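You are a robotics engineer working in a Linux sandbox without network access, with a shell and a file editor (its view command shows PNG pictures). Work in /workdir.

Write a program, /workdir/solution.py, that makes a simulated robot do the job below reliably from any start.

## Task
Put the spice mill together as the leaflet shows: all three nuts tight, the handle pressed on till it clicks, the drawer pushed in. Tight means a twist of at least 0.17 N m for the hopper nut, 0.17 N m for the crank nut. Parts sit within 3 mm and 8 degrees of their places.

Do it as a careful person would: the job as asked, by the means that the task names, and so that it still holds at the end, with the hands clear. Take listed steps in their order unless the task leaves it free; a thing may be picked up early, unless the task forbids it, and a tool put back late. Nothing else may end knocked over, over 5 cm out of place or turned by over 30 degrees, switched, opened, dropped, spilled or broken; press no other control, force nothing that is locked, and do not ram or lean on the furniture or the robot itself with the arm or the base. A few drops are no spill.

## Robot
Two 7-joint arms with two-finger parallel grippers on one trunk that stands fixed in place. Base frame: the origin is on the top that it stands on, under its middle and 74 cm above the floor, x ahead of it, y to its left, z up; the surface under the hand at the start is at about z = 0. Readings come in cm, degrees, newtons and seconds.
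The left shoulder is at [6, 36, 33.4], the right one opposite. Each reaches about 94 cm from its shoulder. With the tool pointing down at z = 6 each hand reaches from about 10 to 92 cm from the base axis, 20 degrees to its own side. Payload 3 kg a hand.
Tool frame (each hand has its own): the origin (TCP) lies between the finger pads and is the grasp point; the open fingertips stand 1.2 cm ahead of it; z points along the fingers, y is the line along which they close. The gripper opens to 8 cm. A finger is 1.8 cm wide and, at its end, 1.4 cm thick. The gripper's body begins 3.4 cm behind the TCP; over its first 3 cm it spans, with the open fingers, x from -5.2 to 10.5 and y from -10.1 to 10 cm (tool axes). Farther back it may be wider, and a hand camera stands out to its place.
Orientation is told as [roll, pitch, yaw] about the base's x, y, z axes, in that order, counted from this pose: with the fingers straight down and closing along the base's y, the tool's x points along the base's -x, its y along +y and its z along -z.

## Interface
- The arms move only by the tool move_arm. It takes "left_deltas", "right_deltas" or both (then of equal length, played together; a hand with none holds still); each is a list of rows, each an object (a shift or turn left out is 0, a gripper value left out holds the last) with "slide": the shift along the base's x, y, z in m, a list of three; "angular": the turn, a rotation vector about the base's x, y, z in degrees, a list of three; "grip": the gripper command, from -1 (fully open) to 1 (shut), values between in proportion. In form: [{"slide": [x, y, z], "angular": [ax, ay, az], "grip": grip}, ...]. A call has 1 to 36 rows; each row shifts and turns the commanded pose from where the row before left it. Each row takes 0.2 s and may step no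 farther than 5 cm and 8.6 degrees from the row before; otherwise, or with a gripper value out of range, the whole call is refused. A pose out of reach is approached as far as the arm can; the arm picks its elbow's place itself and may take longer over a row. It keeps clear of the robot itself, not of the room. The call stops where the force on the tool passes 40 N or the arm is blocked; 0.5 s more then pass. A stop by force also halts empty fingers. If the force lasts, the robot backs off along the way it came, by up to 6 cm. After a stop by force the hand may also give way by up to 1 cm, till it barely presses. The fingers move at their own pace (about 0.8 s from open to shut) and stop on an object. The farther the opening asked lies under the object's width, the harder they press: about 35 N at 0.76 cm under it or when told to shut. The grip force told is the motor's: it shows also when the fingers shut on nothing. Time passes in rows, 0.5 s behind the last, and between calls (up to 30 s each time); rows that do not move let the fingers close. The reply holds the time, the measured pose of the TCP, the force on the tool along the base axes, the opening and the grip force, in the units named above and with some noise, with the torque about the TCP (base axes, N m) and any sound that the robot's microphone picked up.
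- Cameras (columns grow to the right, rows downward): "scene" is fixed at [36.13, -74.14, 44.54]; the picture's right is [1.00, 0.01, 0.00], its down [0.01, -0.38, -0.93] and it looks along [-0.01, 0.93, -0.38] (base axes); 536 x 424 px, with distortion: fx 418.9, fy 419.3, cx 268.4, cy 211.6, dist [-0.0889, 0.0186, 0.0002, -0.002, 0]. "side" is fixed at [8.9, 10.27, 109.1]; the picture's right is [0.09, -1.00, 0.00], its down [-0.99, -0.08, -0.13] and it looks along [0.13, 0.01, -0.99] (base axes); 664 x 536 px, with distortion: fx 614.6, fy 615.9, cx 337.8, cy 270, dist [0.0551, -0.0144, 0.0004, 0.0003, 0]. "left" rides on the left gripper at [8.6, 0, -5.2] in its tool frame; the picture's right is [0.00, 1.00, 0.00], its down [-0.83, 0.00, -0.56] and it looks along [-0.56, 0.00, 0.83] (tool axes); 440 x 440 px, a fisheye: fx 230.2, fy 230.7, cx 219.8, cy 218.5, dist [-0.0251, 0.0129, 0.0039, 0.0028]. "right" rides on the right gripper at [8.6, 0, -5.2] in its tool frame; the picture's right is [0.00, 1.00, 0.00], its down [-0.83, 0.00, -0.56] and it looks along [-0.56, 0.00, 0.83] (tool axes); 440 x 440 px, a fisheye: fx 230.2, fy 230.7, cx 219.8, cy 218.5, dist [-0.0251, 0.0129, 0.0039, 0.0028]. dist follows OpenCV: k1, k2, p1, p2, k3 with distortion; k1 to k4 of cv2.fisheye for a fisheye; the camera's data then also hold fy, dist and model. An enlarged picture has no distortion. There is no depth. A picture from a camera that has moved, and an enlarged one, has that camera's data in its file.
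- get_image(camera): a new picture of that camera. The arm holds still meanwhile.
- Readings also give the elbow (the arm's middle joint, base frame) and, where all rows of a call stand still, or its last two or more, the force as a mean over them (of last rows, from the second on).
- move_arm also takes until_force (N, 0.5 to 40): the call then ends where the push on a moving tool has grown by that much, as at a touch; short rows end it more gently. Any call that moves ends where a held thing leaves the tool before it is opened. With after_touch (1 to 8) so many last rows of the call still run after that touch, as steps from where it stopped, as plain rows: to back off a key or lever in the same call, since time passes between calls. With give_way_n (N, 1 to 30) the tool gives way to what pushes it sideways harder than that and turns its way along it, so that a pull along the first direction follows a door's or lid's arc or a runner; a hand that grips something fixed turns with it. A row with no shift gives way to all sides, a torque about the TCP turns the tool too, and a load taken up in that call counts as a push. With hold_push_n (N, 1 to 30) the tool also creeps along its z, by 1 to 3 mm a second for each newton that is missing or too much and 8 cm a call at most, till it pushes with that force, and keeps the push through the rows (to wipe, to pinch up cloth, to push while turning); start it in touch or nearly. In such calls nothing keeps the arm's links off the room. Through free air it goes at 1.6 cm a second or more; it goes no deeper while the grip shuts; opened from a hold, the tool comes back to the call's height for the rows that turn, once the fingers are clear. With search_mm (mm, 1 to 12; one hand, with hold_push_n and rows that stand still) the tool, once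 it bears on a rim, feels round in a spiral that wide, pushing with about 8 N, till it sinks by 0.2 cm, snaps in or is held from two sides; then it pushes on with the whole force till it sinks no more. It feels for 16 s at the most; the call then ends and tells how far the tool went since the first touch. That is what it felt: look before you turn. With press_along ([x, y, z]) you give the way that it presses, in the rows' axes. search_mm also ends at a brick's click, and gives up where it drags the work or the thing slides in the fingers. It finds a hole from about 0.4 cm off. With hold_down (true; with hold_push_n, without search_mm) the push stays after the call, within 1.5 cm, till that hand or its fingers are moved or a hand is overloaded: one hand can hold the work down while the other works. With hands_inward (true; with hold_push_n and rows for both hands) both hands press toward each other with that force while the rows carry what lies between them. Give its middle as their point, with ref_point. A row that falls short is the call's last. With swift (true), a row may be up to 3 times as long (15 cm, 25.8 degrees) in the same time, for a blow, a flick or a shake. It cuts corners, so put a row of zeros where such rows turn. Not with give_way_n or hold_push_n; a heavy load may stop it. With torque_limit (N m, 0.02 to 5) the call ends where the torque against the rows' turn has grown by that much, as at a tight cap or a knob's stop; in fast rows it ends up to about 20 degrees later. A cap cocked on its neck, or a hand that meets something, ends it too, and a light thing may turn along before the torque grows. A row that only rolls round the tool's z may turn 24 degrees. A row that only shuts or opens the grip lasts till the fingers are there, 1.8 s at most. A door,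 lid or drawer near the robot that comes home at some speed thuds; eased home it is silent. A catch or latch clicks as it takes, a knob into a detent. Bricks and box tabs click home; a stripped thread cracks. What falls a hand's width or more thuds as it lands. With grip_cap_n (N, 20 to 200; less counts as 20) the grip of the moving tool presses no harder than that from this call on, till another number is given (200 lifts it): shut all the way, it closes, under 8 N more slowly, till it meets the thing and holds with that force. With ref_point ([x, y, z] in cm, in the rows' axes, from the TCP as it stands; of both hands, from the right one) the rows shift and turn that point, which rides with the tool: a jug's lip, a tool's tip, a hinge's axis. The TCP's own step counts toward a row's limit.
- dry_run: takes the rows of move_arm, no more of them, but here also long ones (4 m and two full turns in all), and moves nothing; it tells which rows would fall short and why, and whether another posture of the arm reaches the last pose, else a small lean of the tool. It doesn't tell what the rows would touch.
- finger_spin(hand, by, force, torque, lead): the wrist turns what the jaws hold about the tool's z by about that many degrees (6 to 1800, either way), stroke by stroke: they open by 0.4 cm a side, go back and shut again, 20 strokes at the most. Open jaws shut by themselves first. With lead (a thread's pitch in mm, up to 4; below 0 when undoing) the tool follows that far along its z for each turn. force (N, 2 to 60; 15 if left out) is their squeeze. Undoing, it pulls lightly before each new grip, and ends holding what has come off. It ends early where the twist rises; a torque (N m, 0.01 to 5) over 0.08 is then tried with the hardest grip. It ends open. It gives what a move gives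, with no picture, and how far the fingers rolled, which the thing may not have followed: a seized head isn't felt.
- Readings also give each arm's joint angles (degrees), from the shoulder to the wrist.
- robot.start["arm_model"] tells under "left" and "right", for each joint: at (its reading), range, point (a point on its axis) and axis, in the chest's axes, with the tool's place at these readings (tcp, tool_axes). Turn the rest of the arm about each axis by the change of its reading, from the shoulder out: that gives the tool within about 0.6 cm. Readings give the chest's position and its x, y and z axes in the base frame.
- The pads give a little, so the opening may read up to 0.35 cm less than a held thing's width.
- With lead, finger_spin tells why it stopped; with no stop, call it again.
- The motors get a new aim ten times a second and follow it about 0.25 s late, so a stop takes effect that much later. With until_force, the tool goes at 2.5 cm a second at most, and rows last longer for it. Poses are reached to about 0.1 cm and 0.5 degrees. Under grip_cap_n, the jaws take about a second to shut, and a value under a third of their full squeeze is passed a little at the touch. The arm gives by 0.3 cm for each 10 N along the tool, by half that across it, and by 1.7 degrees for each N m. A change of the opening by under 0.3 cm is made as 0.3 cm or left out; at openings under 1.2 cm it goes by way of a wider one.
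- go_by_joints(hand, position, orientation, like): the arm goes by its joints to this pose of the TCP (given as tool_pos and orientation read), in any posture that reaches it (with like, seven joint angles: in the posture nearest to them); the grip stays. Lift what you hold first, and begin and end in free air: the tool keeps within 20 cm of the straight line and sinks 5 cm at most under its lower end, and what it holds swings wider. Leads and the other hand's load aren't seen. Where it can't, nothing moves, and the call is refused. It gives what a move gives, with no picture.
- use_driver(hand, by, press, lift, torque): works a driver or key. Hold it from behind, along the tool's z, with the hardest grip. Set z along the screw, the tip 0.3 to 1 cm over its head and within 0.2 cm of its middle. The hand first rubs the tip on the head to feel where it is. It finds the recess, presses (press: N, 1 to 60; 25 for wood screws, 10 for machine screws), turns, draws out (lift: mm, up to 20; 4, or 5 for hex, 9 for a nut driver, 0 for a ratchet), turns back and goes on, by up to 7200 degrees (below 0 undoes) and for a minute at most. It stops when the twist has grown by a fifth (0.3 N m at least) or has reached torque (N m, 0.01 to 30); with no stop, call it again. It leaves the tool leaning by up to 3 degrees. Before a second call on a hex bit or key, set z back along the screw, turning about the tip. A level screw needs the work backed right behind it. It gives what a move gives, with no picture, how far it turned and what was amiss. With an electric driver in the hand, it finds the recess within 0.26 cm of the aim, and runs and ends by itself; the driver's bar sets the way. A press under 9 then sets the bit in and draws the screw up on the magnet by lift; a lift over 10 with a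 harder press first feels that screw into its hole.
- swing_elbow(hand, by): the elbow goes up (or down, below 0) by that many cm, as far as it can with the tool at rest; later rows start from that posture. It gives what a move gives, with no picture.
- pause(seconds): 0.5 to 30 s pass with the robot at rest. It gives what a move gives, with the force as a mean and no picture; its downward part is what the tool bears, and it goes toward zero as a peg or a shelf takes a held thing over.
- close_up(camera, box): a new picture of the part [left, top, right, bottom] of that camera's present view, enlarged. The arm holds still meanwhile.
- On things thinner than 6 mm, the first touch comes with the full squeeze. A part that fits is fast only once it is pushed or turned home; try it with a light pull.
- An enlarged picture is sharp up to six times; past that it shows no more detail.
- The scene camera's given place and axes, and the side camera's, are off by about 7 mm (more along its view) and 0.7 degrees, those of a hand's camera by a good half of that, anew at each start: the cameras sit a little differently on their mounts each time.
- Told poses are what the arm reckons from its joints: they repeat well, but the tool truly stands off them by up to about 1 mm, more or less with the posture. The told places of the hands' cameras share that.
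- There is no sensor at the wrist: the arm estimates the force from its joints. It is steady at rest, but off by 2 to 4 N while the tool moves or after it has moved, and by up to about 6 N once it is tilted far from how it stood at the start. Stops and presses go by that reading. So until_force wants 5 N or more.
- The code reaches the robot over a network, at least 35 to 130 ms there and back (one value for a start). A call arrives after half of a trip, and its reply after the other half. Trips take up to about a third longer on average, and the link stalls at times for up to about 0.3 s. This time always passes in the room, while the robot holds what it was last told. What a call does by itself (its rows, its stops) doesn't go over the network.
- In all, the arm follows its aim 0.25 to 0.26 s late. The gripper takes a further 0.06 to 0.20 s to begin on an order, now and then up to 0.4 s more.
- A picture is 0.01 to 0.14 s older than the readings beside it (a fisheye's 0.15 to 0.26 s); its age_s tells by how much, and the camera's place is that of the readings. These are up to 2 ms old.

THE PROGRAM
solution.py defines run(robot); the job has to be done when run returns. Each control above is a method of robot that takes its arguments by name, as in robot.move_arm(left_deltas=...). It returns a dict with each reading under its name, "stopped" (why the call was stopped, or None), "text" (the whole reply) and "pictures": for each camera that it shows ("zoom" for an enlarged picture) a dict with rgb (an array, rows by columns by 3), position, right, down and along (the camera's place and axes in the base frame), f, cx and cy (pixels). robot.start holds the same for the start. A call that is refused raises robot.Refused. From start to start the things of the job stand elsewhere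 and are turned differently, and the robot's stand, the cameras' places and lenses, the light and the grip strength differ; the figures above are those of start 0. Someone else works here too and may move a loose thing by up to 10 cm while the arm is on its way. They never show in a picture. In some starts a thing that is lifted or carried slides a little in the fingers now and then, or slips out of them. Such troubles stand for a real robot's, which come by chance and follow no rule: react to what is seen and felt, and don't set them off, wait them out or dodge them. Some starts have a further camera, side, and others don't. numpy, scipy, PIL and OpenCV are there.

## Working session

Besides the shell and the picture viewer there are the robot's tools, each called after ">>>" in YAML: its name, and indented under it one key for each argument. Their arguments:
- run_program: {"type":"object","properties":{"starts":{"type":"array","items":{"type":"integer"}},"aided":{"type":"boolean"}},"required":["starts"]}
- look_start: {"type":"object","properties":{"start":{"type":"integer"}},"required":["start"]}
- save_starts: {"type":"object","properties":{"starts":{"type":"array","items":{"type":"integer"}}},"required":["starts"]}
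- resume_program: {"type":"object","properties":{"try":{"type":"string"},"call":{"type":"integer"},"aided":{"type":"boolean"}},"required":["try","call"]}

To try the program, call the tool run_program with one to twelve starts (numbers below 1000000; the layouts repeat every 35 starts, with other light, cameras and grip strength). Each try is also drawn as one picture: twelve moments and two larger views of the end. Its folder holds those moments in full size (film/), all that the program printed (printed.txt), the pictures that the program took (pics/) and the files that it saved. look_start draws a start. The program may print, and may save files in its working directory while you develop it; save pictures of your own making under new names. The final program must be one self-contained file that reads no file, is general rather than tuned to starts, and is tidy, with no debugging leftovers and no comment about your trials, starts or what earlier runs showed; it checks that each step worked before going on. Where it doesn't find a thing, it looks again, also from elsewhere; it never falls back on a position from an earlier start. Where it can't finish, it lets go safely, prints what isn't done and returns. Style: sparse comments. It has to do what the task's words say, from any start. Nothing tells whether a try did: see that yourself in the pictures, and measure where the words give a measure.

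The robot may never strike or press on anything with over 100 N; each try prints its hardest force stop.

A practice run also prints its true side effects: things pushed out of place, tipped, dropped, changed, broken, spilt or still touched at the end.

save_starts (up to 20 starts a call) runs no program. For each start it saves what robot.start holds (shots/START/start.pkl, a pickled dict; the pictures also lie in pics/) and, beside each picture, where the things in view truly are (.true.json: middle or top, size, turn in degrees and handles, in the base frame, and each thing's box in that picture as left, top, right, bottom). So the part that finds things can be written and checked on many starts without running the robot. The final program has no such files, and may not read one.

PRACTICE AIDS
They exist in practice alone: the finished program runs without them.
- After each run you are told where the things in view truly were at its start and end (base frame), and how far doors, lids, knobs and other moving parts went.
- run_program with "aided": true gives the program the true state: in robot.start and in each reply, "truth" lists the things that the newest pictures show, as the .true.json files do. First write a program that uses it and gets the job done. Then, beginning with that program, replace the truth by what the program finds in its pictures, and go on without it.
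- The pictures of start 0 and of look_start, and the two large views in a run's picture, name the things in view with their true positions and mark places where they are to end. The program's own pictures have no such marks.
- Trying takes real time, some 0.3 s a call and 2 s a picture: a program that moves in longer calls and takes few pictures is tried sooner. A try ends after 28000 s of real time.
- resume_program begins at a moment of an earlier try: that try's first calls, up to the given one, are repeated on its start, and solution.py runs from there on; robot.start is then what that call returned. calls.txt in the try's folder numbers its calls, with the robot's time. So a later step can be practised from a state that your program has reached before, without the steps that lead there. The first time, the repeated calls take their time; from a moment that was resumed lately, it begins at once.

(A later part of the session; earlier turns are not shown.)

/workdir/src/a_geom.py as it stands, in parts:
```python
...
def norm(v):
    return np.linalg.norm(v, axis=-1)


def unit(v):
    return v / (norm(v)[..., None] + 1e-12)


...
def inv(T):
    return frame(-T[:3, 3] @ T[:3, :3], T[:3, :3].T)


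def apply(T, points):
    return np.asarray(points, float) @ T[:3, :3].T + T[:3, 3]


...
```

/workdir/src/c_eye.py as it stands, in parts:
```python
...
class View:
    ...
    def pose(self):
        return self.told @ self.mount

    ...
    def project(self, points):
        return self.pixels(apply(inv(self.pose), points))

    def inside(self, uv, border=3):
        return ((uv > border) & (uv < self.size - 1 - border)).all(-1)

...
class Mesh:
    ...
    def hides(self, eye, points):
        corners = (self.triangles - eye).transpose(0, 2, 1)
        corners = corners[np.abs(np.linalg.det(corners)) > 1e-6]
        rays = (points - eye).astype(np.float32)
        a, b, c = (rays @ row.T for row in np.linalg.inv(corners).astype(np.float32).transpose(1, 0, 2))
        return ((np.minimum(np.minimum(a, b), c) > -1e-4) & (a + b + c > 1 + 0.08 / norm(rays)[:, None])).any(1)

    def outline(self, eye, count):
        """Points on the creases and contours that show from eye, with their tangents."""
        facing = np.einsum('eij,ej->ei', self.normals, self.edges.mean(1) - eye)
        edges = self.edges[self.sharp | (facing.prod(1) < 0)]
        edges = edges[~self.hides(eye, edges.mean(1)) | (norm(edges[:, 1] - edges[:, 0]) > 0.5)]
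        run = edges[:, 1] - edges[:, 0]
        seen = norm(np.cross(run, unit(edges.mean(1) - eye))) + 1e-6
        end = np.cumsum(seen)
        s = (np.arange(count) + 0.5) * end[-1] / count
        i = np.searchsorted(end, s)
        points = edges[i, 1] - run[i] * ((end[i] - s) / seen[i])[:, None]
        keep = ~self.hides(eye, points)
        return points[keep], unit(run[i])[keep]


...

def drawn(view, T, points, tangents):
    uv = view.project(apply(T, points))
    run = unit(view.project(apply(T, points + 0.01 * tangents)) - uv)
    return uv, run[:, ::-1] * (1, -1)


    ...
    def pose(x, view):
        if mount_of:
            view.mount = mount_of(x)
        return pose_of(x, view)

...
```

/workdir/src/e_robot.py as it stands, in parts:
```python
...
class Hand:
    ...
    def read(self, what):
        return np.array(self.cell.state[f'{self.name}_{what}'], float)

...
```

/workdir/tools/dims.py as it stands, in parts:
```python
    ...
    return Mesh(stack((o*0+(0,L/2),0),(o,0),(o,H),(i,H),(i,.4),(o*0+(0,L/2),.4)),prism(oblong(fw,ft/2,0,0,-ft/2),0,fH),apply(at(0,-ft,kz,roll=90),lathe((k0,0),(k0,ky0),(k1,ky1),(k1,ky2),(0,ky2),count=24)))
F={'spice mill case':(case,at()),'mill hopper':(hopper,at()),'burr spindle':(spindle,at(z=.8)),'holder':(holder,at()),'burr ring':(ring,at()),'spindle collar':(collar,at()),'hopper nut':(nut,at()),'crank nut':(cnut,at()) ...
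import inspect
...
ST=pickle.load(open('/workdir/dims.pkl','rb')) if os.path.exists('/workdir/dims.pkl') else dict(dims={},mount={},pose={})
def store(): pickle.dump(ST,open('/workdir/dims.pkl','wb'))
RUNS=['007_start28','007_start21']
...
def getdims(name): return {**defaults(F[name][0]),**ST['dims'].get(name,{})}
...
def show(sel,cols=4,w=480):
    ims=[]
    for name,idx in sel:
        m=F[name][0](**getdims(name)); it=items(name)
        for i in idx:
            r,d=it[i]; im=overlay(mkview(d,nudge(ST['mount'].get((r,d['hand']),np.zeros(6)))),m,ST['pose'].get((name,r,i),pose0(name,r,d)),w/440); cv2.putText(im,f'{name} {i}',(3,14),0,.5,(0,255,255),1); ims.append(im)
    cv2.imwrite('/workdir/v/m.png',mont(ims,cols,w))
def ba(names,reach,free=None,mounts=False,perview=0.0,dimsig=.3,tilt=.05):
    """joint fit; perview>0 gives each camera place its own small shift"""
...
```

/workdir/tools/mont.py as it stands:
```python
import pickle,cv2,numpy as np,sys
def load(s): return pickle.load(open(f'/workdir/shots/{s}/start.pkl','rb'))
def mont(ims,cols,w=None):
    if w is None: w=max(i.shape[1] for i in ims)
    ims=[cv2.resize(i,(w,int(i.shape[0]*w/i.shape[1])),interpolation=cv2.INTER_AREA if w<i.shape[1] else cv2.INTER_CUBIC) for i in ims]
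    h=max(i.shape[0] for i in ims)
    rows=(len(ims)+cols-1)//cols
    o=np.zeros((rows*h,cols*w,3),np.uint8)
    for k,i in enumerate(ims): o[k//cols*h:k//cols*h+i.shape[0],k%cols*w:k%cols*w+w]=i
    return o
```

View /workdir/v/m.png

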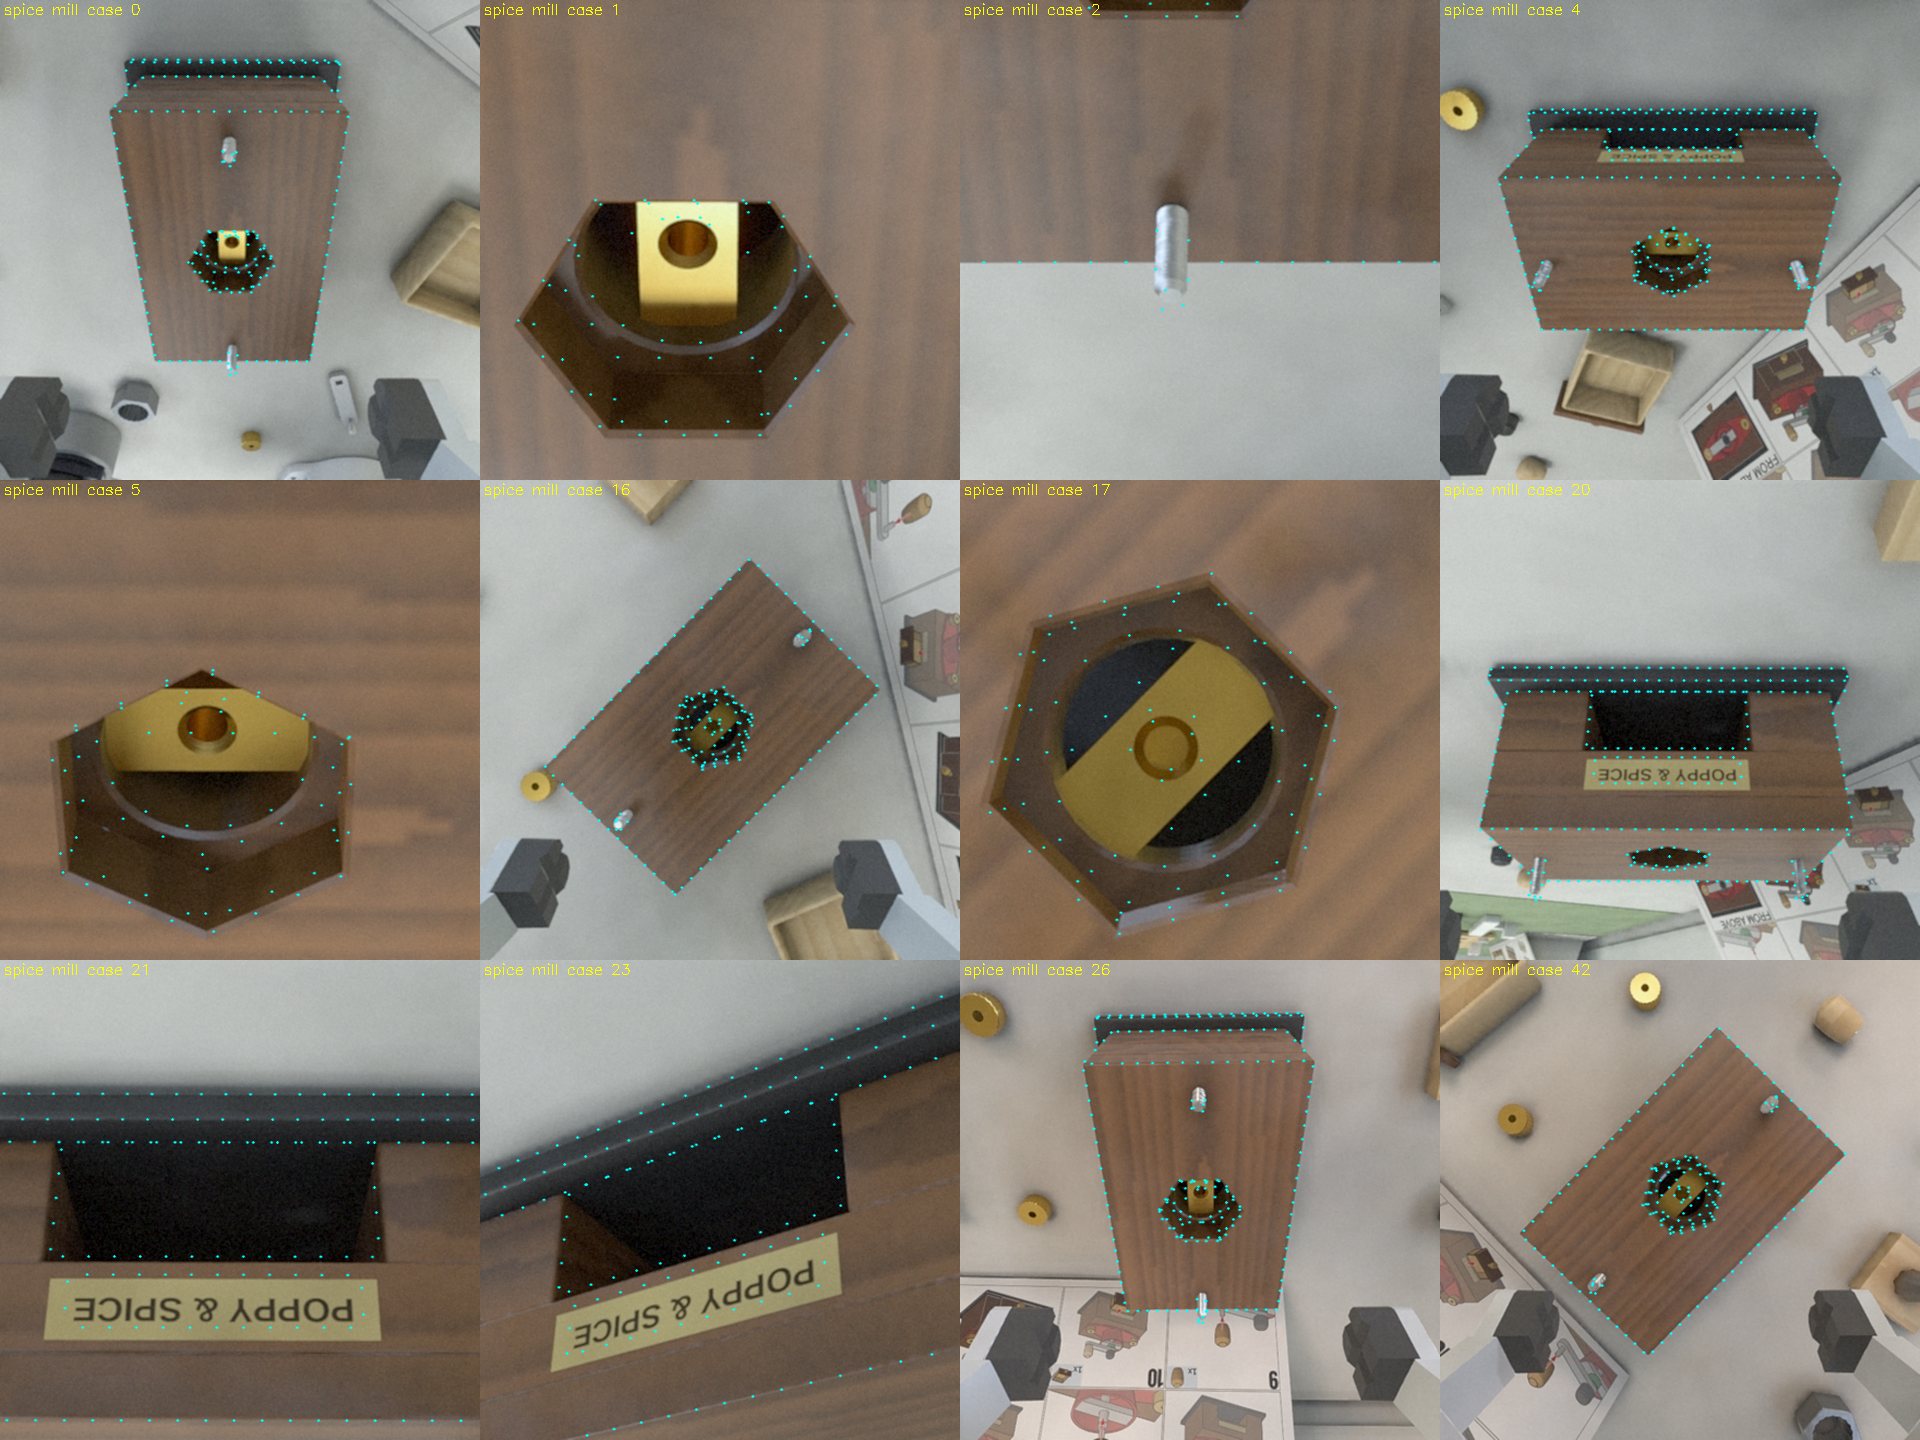

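```bash
cd /workdir; export OMP_NUM_THREADS=1 OPENBLAS_NUM_THREADS=1; python3 - <<'E'
s=open('src/c_eye.py').read()
a=s.index('    def outline(self'); b=s.index('def drawn(')
s=s[:a]+'''    def outline(self, eye):
        """The creases and the contour edges as seen from eye."""
        facing = np.einsum('eij,ej->ei', self.normals, self.edges.mean(1) - eye)
        return self.edges[self.sharp | (facing.prod(1) < 0)]


def traced(view, mesh, T, screens=(), count=300):
    """Points and tangents on the outline that shows in this view, less what the screens (mesh, pose) hide."""
    eye = view.pose[:3, 3]
    edges = mesh.outline(apply(inv(T), eye))
    run = edges[:, 1] - edges[:, 0]
    seen = norm(np.cross(run, unit(edges.mean(1) - apply(inv(T), eye)))) + 1e-6
    end = np.cumsum(seen)
    s = (np.arange(10 * count) + 0.5) * end[-1] / (10 * count)
    i = np.searchsorted(end, s)
    points, tangents = edges[i, 1] - run[i] * ((end[i] - s) / seen[i])[:, None], unit(run[i])
    keep = np.flatnonzero(view.inside(view.project(apply(T, points))))
    keep = keep[::len(keep) // (2 * count) + 1]
    for screen, S in ((mesh, T), *screens):
        keep = keep[~screen.hides(apply(inv(S), eye), apply(inv(S) @ T, points[keep]))]
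    return points[keep], tangents[keep]


'''+s[b:]
open('src/c_eye.py','w').write(s)
E
cat > /tmp/t.py <<'E'
exec(open('/workdir/tools/dims.py').read())
ST['dims']['spice mill case'].update(br=5.45,bw=.9,b1=.53,b2=.37,lx=4,l0=4.75,l1=6.45,slx=4.2,slz=4.25,hexr=2.13,floor=6.2,st=10.35,bore=1.7,y0=0)
ba(['spice mill case'],[.2,.2,.15,.15,.1,.1,.1,.07,.05,.05,.03,.03],mounts=True,perview=.03); store()
ba(['holder','burr ring','mill hopper'],[.6,.6,.5,.4,.4,.3,.3,.2,.2],mounts=True,free=[]); store()
ba(['holder','burr ring','mill hopper','spindle collar','burr spindle'],[.3,.3,.2,.2,.15,.15,.1,.1,.1,.07,.05,.05,.03,.03],mounts=True,perview=.03,dimsig=.1); store()
n=['hopper nut','crank nut','crank handle','mill crank','mill drawer']
ba(n,[.4,.3,.3,.2,.2],free=[]);ba(n,[.3,.2,.2,.15,.15,.1,.1,.1,.07,.05,.05,.03,.03],perview=.03,dimsig=.1); store()
show([('spice mill case',[1,17,21]),('mill hopper',[0,4,9,11]),('burr spindle',[0,1,2]),('burr ring',[4,7]),('spindle collar',[0]),('hopper nut',[1]),('crank nut',[2]),('crank handle',[0,1,4]),('mill crank',[0,1,2,6]),('mill drawer',[0,1,4])],5,390)
E
time python3 /tmp/t.py
```

```text
score 0.767
spice mill case bx=9.394 by=6.480 bz=0.817 hx=8.597 hy=5.432 top=8.296 hexr=2.118 ch=0.001 floor=6.274 bore=1.711 br=5.421 bw=0.834 b1=0.719 b2=0.345 sx=7.119 sr=0.296 st=10.253 slx=4.256 slz=4.352 lx=3.972 l0=4.798 l1=6.404 y0=0.039
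   007_start28 [37.87 -0.39  0.17] -150.6 [ 0.002 -0.001  1.   ] [37.8, -0.4, 5.3] -151.0
   007_start21 [34.71 -8.24  0.19] 1.8 [0.001 0.003 1.   ] [34.8, -8.1, 5.3] 1.0
{('007_start28', 'right'): array([ 0.52, -0.24,  0.16,  0.18,  0.28, -0.4 ]), ('007_start21', 'right'): array([-0.14,  0.36, -0.46,  0.06,  0.2 , -0.15])}
score 0.933
holder h=3.000 z=1.800
   007_start28 [38.36 20.69 -0.06] -59.2 [ 0. -0.  1.] [38.3, 20.8, 6.2] -59.0
   007_start21 [26.66 10.24 -0.11] -81.6 [ 0. -0.  1.] [26.8, 10.2, 6.2] -82.0
burr ring a=2.100 H=2.400 r1=1.650 r2=1.350 z2=1.400
   007_start28 [11.09 -3.12 -0.03] -106.9 [-0. -0.  1.] [11.1, -3.1, 1.2] -106.0
   007_start21 [ 3.97e+01  1.45e+01 -2.00e-02] 36.5 [-0. -0.  1.] [39.8, 14.5, 1.2] 36.0
mill hopper L=8.700 e=1.350 k=2.600 w=2.900 t=0.500 r0=2.600 r1=3.600 H=4.500 ri=3.300 bw=0.900 bz=4.480 hr=0.530 sx=7.200 sr=0.350 rr=0.500
   007_start28 [3.505e+01 3.503e+01 2.000e-02] -27.4 [0.    0.001 1.   ] [35.0, 35.0, 2.3] -27.0
   007_start21 [21.76 25.01 -0.  ] 121.1 [0. 0. 1.] [21.9, 25.0, 2.3] 121.0
{('007_start28', 'right'): array([ 0.57, -0.27, -0.22,  0.06,  0.11, -0.01]), ('007_start21', 'right'): array([-0.14,  0.36, -0.46,  0.06,  0.2 , -0.15]), ('007_start28', 'left'): array([ 0.38,  0.38,  0.11, -0.19, -0.05,  0.47]), ('007_start21', 'left'): array([-0.06, -0.2 , -0.62, -0.36,  0.19,  0.22])}
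score 0.777
holder h=3.001 z=1.820
   007_start28 [38.35 20.7  -0.12] -59.1 [0.001 0.001 1.   ] [38.3, 20.8, 6.2] -59.0
   007_start21 [26.68 10.23 -0.1 ] -81.7 [ 0.001 -0.     1.   ] [26.8, 10.2, 6.2] -82.0
burr ring a=2.098 H=2.387 r1=1.648 r2=1.276 z2=1.211
   007_start28 [11.1  -3.14  0.02] -106.6 [-0.001  0.     1.   ] [11.1, -3.1, 1.2] -106.0
   007_start21 [3.97e+01 1.45e+01 3.00e-02] 36.0 [-0.003 -0.001  1.   ] [39.8, 14.5, 1.2] 36.0
mill hopper L=8.710 e=1.476 k=2.915 w=2.852 t=0.459 r0=2.761 r1=3.609 H=4.515 ri=3.305 bw=0.910 bz=4.498 hr=0.548 sx=7.213 sr=0.361 rr=0.635
   007_start28 [ 3.505e+01  3.502e+01 -2.000e-02] -27.2 [-0.002  0.     1.   ] [35.0, 35.0, 2.3] -27.0
   007_start21 [21.78 24.99  0.04] 121.1 [ 0.003 -0.002  1.   ] [21.9, 25.0, 2.3] 121.0
spindle collar r=1.195 H=1.144 h=0.538
   007_start28 [20.98 15.41 -0.07] -79.9 [-0. -0.  1.] [20.9, 15.4, 0.6] -81.0
   007_start21 [16.34  5.29 -0.04] -150.8 [-0.     0.001  1.   ] [16.4, 5.2, 0.6] -153.0
burr spindle c0=1.301 z0=0.901 z1=1.591 c1=0.665 z2=3.556 r=0.500 sh=8.876 sq=0.355 z3=9.650 tr=0.293 top=10.739
   007_start28 [38.35 20.7   0.83] -60.2 [0.001 0.003 1.   ] [38.3, 20.8, 6.2] -59.0
   007_start21 [26.67 10.23  0.83] -81.7 [ 0.004 -0.001  1.   ] [26.8, 10.2, 6.2] -82.0
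{('007_start28', 'right'): array([ 0.61, -0.37, -0.18, -0.38,  0.  , -0.19]), ('007_start21', 'right'): array([-0.14,  0.36, -0.46,  0.06,  0.2 , -0.15]), ('007_start28', 'left'): array([ 0.43,  0.37,  0.07, -0.11, -0.16,  0.18]), ('007_start21', 'left'): array([-0.  , -0.18, -0.71, -0.35,  0.08,  0.25])}
score 0.774
hopper nut r=1.220 H=1.300 h=0.300 c=0.100
   007_start28 [  9.86 -18.47   0.17] -88.0 [-0.  0.  1.] [9.8, -18.5, 0.7] -88.0
   007_start21 [ 25.38 -21.92   0.05] 91.1 [-0.  0.  1.] [25.4, -21.9, 0.7] 91.0
crank nut r=1.220 z1=1.300 r2=1.100 z2=1.650 r3=0.650 z3=1.900 H=2.000
   007_start28 [ 34.99 -35.51   0.05] 6.7 [-0. -0.  1.] [35.0, -35.6, 1.0] 6.0
   007_start21 [  9.59 -15.41   0.04] -80.1 [-0.  0.  1.] [9.7, -15.4, 1.0] -80.0
crank handle r0=0.930 r1=1.170 z1=0.800 r2=1.300 z2=1.900 r3=1.270 z3=2.900 r4=0.800 z4=3.350 H=3.500 h=0.350
   007_start28 [ 40.12 -45.55   1.19] 171.3 [ 0.151  0.979 -0.139] [40.6, -43.8, 1.3] 172.0
   007_start21 [17.88 -9.03  1.13] -95.2 [-0.989  0.093 -0.112] [16.0, -9.2, 1.3] -88.0
mill crank x0=-1.200 x1=8.000 w=0.900 t=0.700 ra=0.500 rb=0.800 sq=0.420 px=7.000 pr=0.350 H=2.400
   007_start28 [ 24.33 -20.79   0.13] -132.7 [0. 0. 1.] [21.9, -23.4, 1.2] -133.0
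   007_start21 [ 17.4  -41.44   0.13] -4.7 [-0.  0.  1.] [20.8, -41.7, 1.2] -5.0
mill drawer w=4.000 L=9.200 H=3.200 wall=0.400 fw=4.800 ft=0.700 fH=3.850 kz=2.000 k0=0.450 k1=0.800 ky0=1.000 ky1=1.400 ky2=2.200
   007_start28 [ 42.81 -24.78   0.1 ] 7.2 [ 0. -0.  1.] [42.4, -21.6, 1.9] 7.0
   007_start21 [ 39.82 -33.5    0.  ] 84.6 [ 0.001 -0.001  1.   ] [36.7, -33.2, 1.9] 84.0
score 0.637
hopper nut r=1.185 H=1.366 h=0.320 c=0.000
   007_start28 [  9.84 -18.46   0.32] -87.9 [-0.  0.  1.] [9.8, -18.5, 0.7] -88.0
   007_start21 [ 25.38 -21.77  -0.14] 90.0 [-0.  0.  1.] [25.4, -21.9, 0.7] 91.0
crank nut r=1.249 z1=1.151 r2=1.107 z2=1.675 r3=0.650 z3=1.900 H=2.000
   007_start28 [ 35.01 -35.51   0.04] 8.0 [-0. -0.  1.] [35.0, -35.6, 1.0] 6.0
   007_start21 [  9.41 -15.45  -0.12] -82.3 [-0.  0.  1.] [9.7, -15.4, 1.0] -80.0
crank handle r0=0.963 r1=1.579 z1=0.760 r2=1.474 z2=1.859 r3=1.108 z3=2.463 r4=0.441 z4=2.519 H=3.087 h=0.523
   007_start28 [ 40.08 -44.95   1.12] 171.6 [ 0.146  0.989 -0.012] [40.6, -43.8, 1.3] 172.0
   007_start21 [17.29 -9.07  0.98] -92.0 [-0.999  0.036 -0.026] [16.0, -9.2, 1.3] -88.0
mill crank x0=-1.063 x1=8.215 w=0.879 t=0.767 ra=0.428 rb=0.685 sq=0.387 px=7.153 pr=0.396 H=2.368
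   007_start28 [ 24.47 -20.69   0.17] -132.9 [0. 0. 1.] [21.9, -23.4, 1.2] -133.0
   007_start21 [ 1.725e+01 -4.144e+01  4.000e-02] -4.7 [-0.002  0.     1.   ] [20.8, -41.7, 1.2] -5.0
mill drawer w=4.131 L=9.244 H=3.290 wall=0.324 fw=4.699 ft=0.894 fH=3.686 kz=1.917 k0=0.469 k1=0.853 ky0=0.771 ky1=1.149 ky2=1.921
   007_start28 [ 42.83 -24.75   0.23] 6.6 [0.003 0.002 1.   ] [42.4, -21.6, 1.9] 7.0
   007_start21 [ 3.978e+01 -3.353e+01  2.000e-02] 84.7 [ 0.001 -0.     1.   ] [36.7, -33.2, 1.9] 84.0
real	0m23.113s
user	0m21.566s
sys	0m1.548s
```

View /workdir/v/m.png

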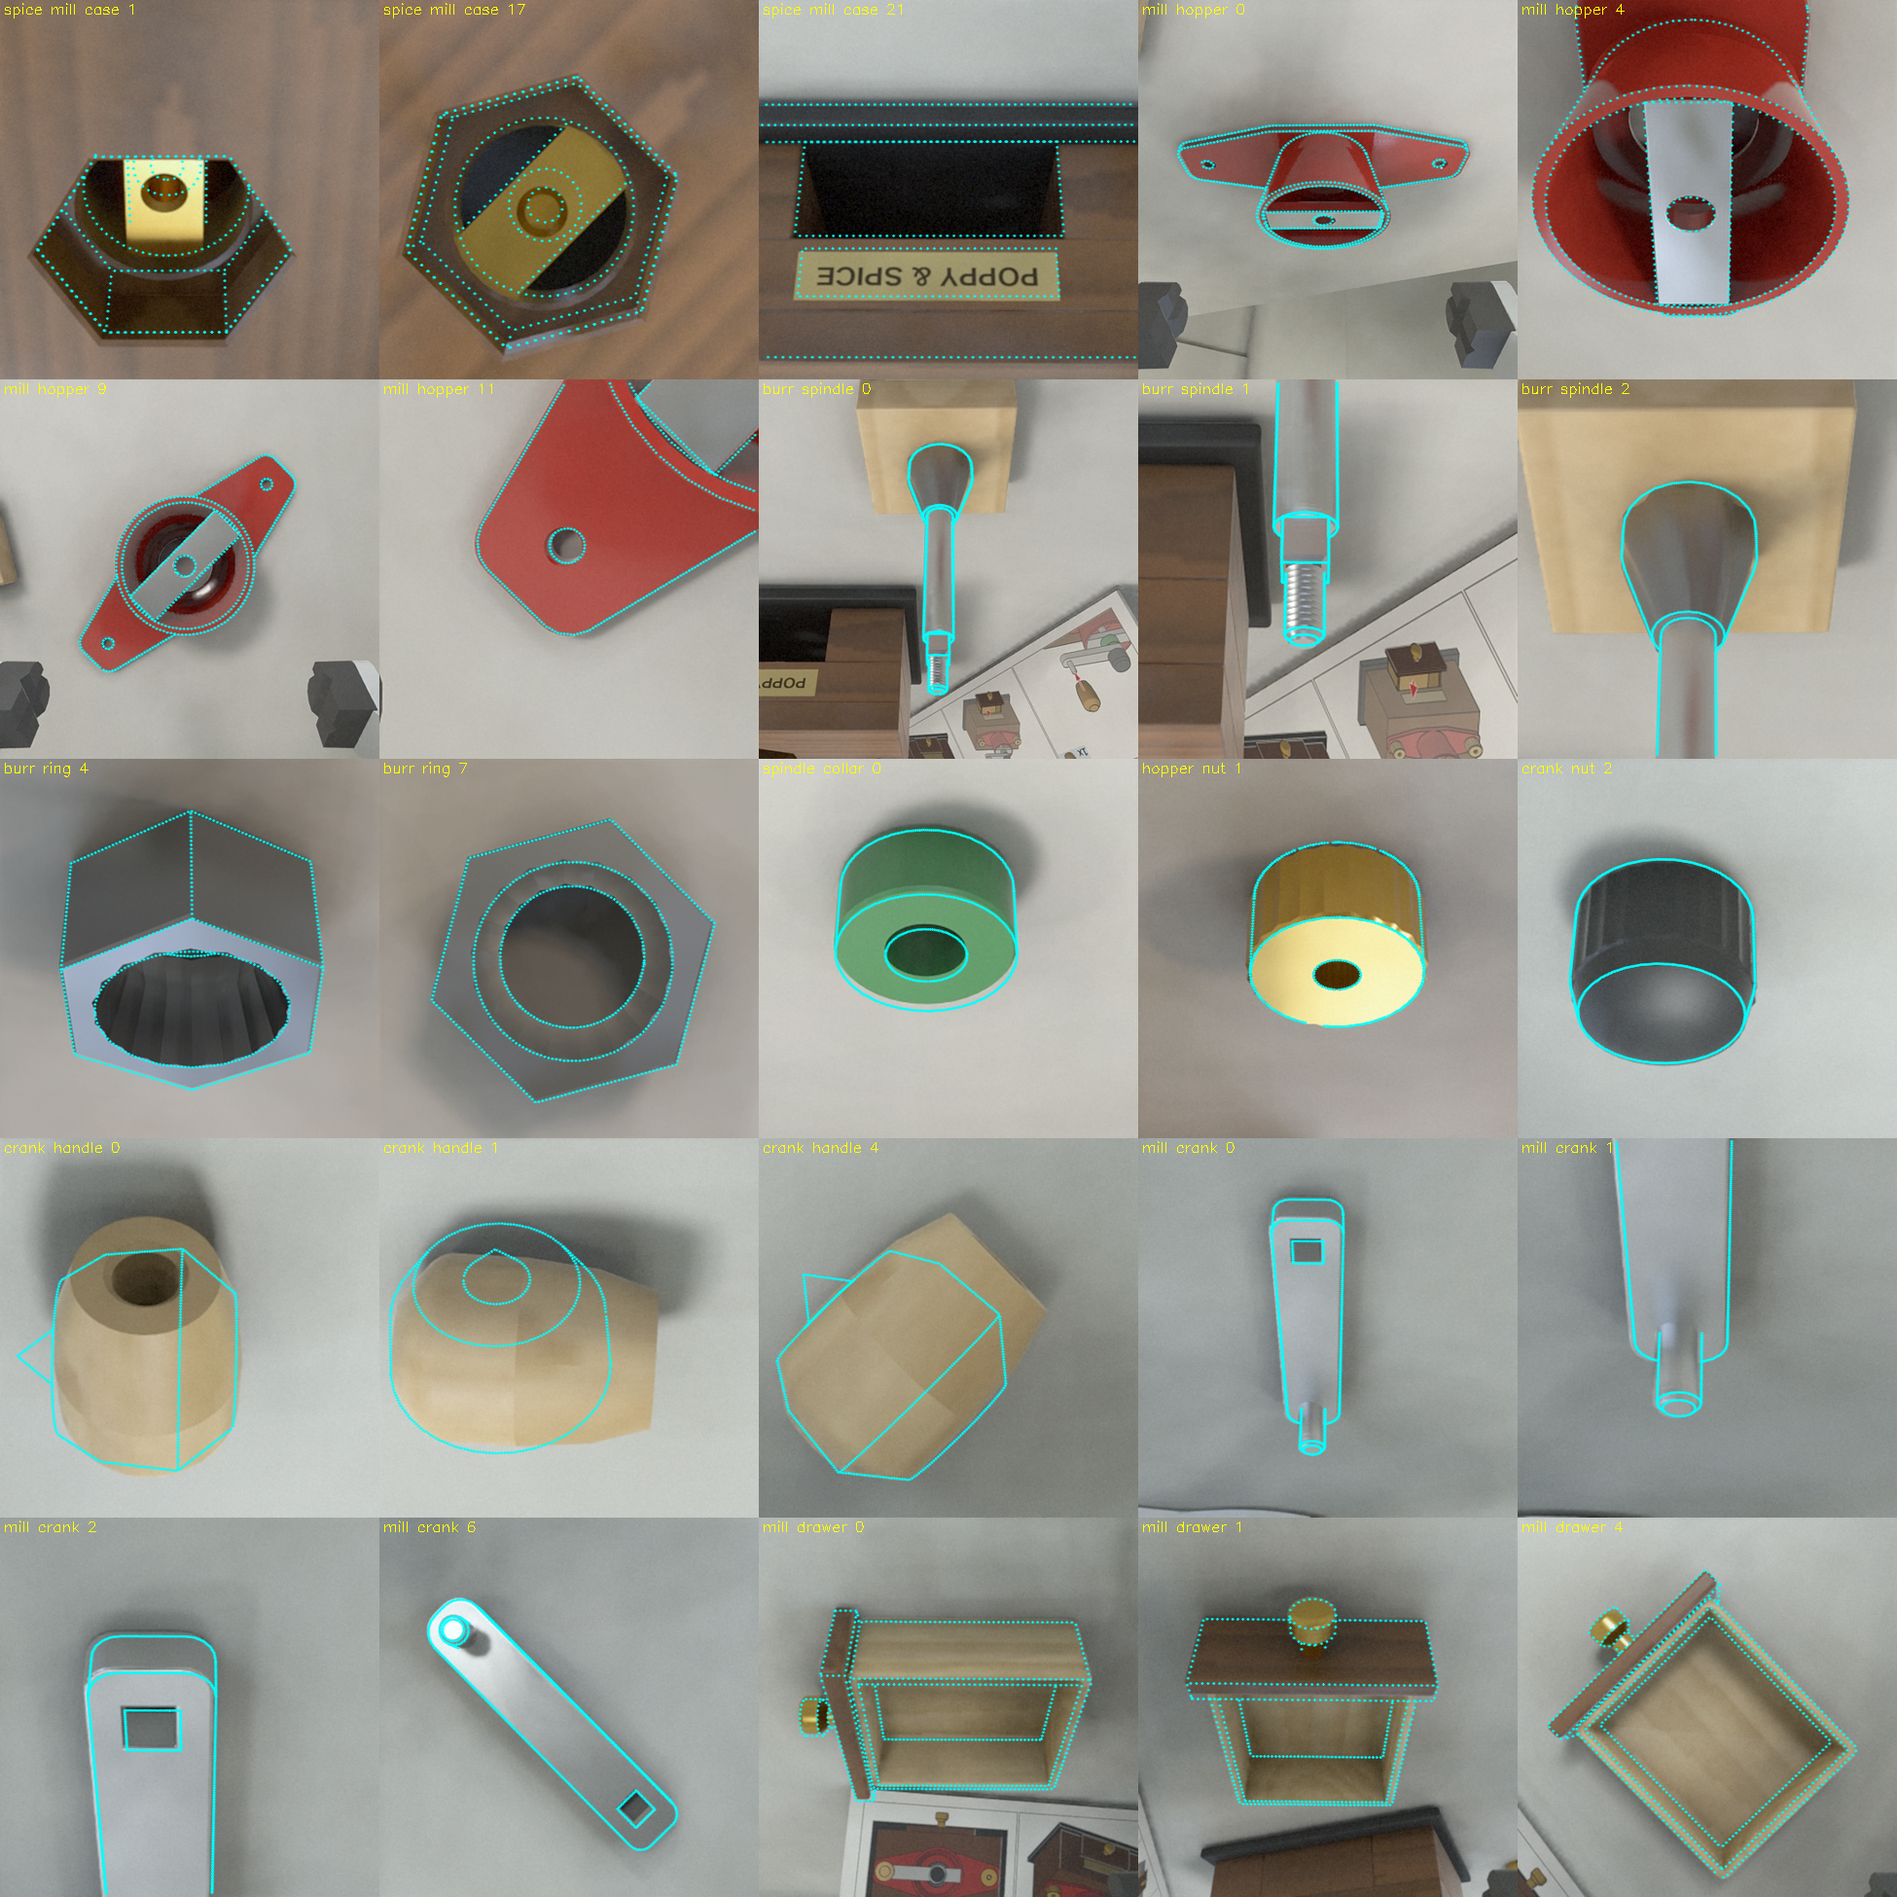

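```bash
cd /workdir; export OMP_NUM_THREADS=1 OPENBLAS_NUM_THREADS=1; sed -i 's/at(0,1.75,1.3,roll=94)/at(-1.75,0,1.35,pitch=94)/' tools/dims.py
cat > /tmp/t.py <<'E'
exec(open('/workdir/tools/dims.py').read())
np.set_printoptions(suppress=True)
ST['shift']={}
for n in ['spice mill case','hopper nut','crank nut','crank handle','mill crank','mill drawer','spindle collar']:
    ST['dims'].pop(n,None)
    for r in RUNS: ST['pose'].pop((n,r),None)
ST['dims']['spice mill case']=dict(br=6.0,bw=.85,b1=.5,b2=.37,lx=4.1,l0=5,l1=6.6,slx=4.3,slz=4.5,hexr=2.15,ch=.13,floor=6.6,st=10.5,bore=1.7,y0=0,hx=8.7,hy=5.5,top=8.5)
ST['dims']['mill crank']=dict(x0=-1.05,x1=8.15,px=7.2,pr=.4,t=.8,sq=.39)
ST['dims']['hopper nut']=dict(r=1.21,H=1.3,h=.32,c=.05)
ST['mount'][('007_start28','right')]=np.array([.55,-.27,0,0,.1,0]); ST['mount'][('007_start21','right')]=np.array([0,.31,-.57,0,0,0])
C=['spice mill case']
ba(C,[.4,.3,.3,.2,.2,.15],mounts=True,free=['top','hy','br','floor','slz','l0','l1','lx'],perview=.03)
ba(C,[.15,.1,.1,.1,.07,.05,.05,.03,.03],mounts=True,perview=.03,free=[k for k in getdims(C[0]) if k not in('hx','sx','bx','by','y0','sr')],dimsig=.05); store()
n=['hopper nut','crank nut','crank handle','mill crank','mill drawer','spindle collar']
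ba(n,[.4,.3,.3,.2,.2,.15,.1,.1],free=[],perview=.05);ba(n,[.15,.1,.1,.1,.07,.05,.05,.03,.03],perview=.05,dimsig=.02); store()
show([('spice mill case',[1,17,21,2,43]),('spindle collar',[0]),('crank nut',[2]),('crank handle',[0,1,4]),('mill crank',[1,2]),('mill drawer',[0,1,4])],5,390)
E
time python3 /tmp/t.py | tail -32
```

```text
   007_start21 [  9.8  -15.35   0.26] -81.0 [-0.  0.  1.] [9.7, -15.4, 1.0] -80.0
crank handle r0=0.930 r1=1.170 z1=0.800 r2=1.300 z2=1.900 r3=1.270 z3=2.900 r4=0.800 z4=3.350 H=3.500 h=0.350
   007_start28 [ 42.32 -44.02   1.48] -10.3 [-0.989  0.134 -0.069] [40.6, -43.8, 1.3] 172.0
   007_start21 [15.96 -7.66  1.44] 48.5 [ 0.023 -0.998 -0.054] [16.0, -9.2, 1.3] -88.0
mill crank x0=-1.050 x1=8.150 w=0.900 t=0.800 ra=0.500 rb=0.800 sq=0.390 px=7.200 pr=0.400 H=2.400
   007_start28 [ 24.42 -20.69   0.09] -132.6 [0. 0. 1.] [21.9, -23.4, 1.2] -133.0
   007_start21 [ 17.28 -41.44   0.15] -4.6 [-0.  0.  1.] [20.8, -41.7, 1.2] -5.0
mill drawer w=4.000 L=9.200 H=3.200 wall=0.400 fw=4.800 ft=0.700 fH=3.850 kz=2.000 k0=0.450 k1=0.800 ky0=1.000 ky1=1.400 ky2=2.200
   007_start28 [ 42.85 -24.79   0.06] 7.5 [ 0. -0.  1.] [42.4, -21.6, 1.9] 7.0
   007_start21 [ 39.89 -33.47   0.05] 84.1 [ 0.002 -0.     1.   ] [36.7, -33.2, 1.9] 84.0
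spindle collar r=1.200 H=1.100 h=0.530
   007_start28 [20.98 15.41 -0.03] -81.5 [-0.  0.  1.] [20.9, 15.4, 0.6] -81.0
   007_start21 [16.37  5.23  0.04] -153.1 [-0.  0.  1.] [16.4, 5.2, 0.6] -153.0
score 0.689
hopper nut r=1.183 H=1.355 h=0.319 c=0.000
   007_start28 [  9.86 -18.45   0.38] -87.8 [-0.  0.  1.] [9.8, -18.5, 0.7] -88.0
   007_start21 [ 25.39 -22.07   0.18] 88.9 [-0.  0.  1.] [25.4, -21.9, 0.7] 91.0
crank nut r=1.248 z1=1.255 r2=1.105 z2=1.683 r3=0.650 z3=1.900 H=2.000
   007_start28 [ 35.02 -35.52   0.05] 9.3 [-0. -0.  1.] [35.0, -35.6, 1.0] 6.0
   007_start21 [  9.67 -15.38   0.14] -83.4 [-0.  0.  1.] [9.7, -15.4, 1.0] -80.0
crank handle r0=0.962 r1=1.210 z1=0.797 r2=1.318 z2=1.894 r3=1.304 z3=2.976 r4=0.796 z4=3.495 H=3.517 h=0.393
   007_start28 [ 42.37 -44.02   1.43] 6.6 [-0.988  0.139 -0.072] [40.6, -43.8, 1.3] 172.0
   007_start21 [15.94 -7.57  1.4 ] 64.7 [ 0.037 -0.997 -0.065] [16.0, -9.2, 1.3] -88.0
mill crank x0=-1.077 x1=8.315 w=0.889 t=0.778 ra=0.442 rb=0.703 sq=0.390 px=7.230 pr=0.403 H=2.394
   007_start28 [ 24.42 -20.66   0.05] -132.6 [-0.    -0.001  1.   ] [21.9, -23.4, 1.2] -133.0
   007_start21 [ 17.23 -41.44   0.13] -4.6 [-0.001 -0.     1.   ] [20.8, -41.7, 1.2] -5.0
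mill drawer w=4.038 L=9.186 H=3.257 wall=0.294 fw=4.771 ft=0.828 fH=3.880 kz=2.004 k0=0.464 k1=0.839 ky0=0.834 ky1=1.206 ky2=2.020
   007_start28 [ 42.79 -24.77   0.01] 7.2 [0.001 0.001 1.   ] [42.4, -21.6, 1.9] 7.0
   007_start21 [ 39.85 -33.46  -0.  ] 84.4 [ 0.002 -0.     1.   ] [36.7, -33.2, 1.9] 84.0
spindle collar r=1.200 H=1.128 h=0.538
   007_start28 [20.99 15.41 -0.06] -83.5 [-0.  0.  1.] [20.9, 15.4, 0.6] -81.0
   007_start21 [16.35  5.28 -0.01] -152.4 [-0.     0.001  1.   ] [16.4, 5.2, 0.6] -153.0
real	0m14.375s
user	0m12.356s
sys	0m2.024s
```

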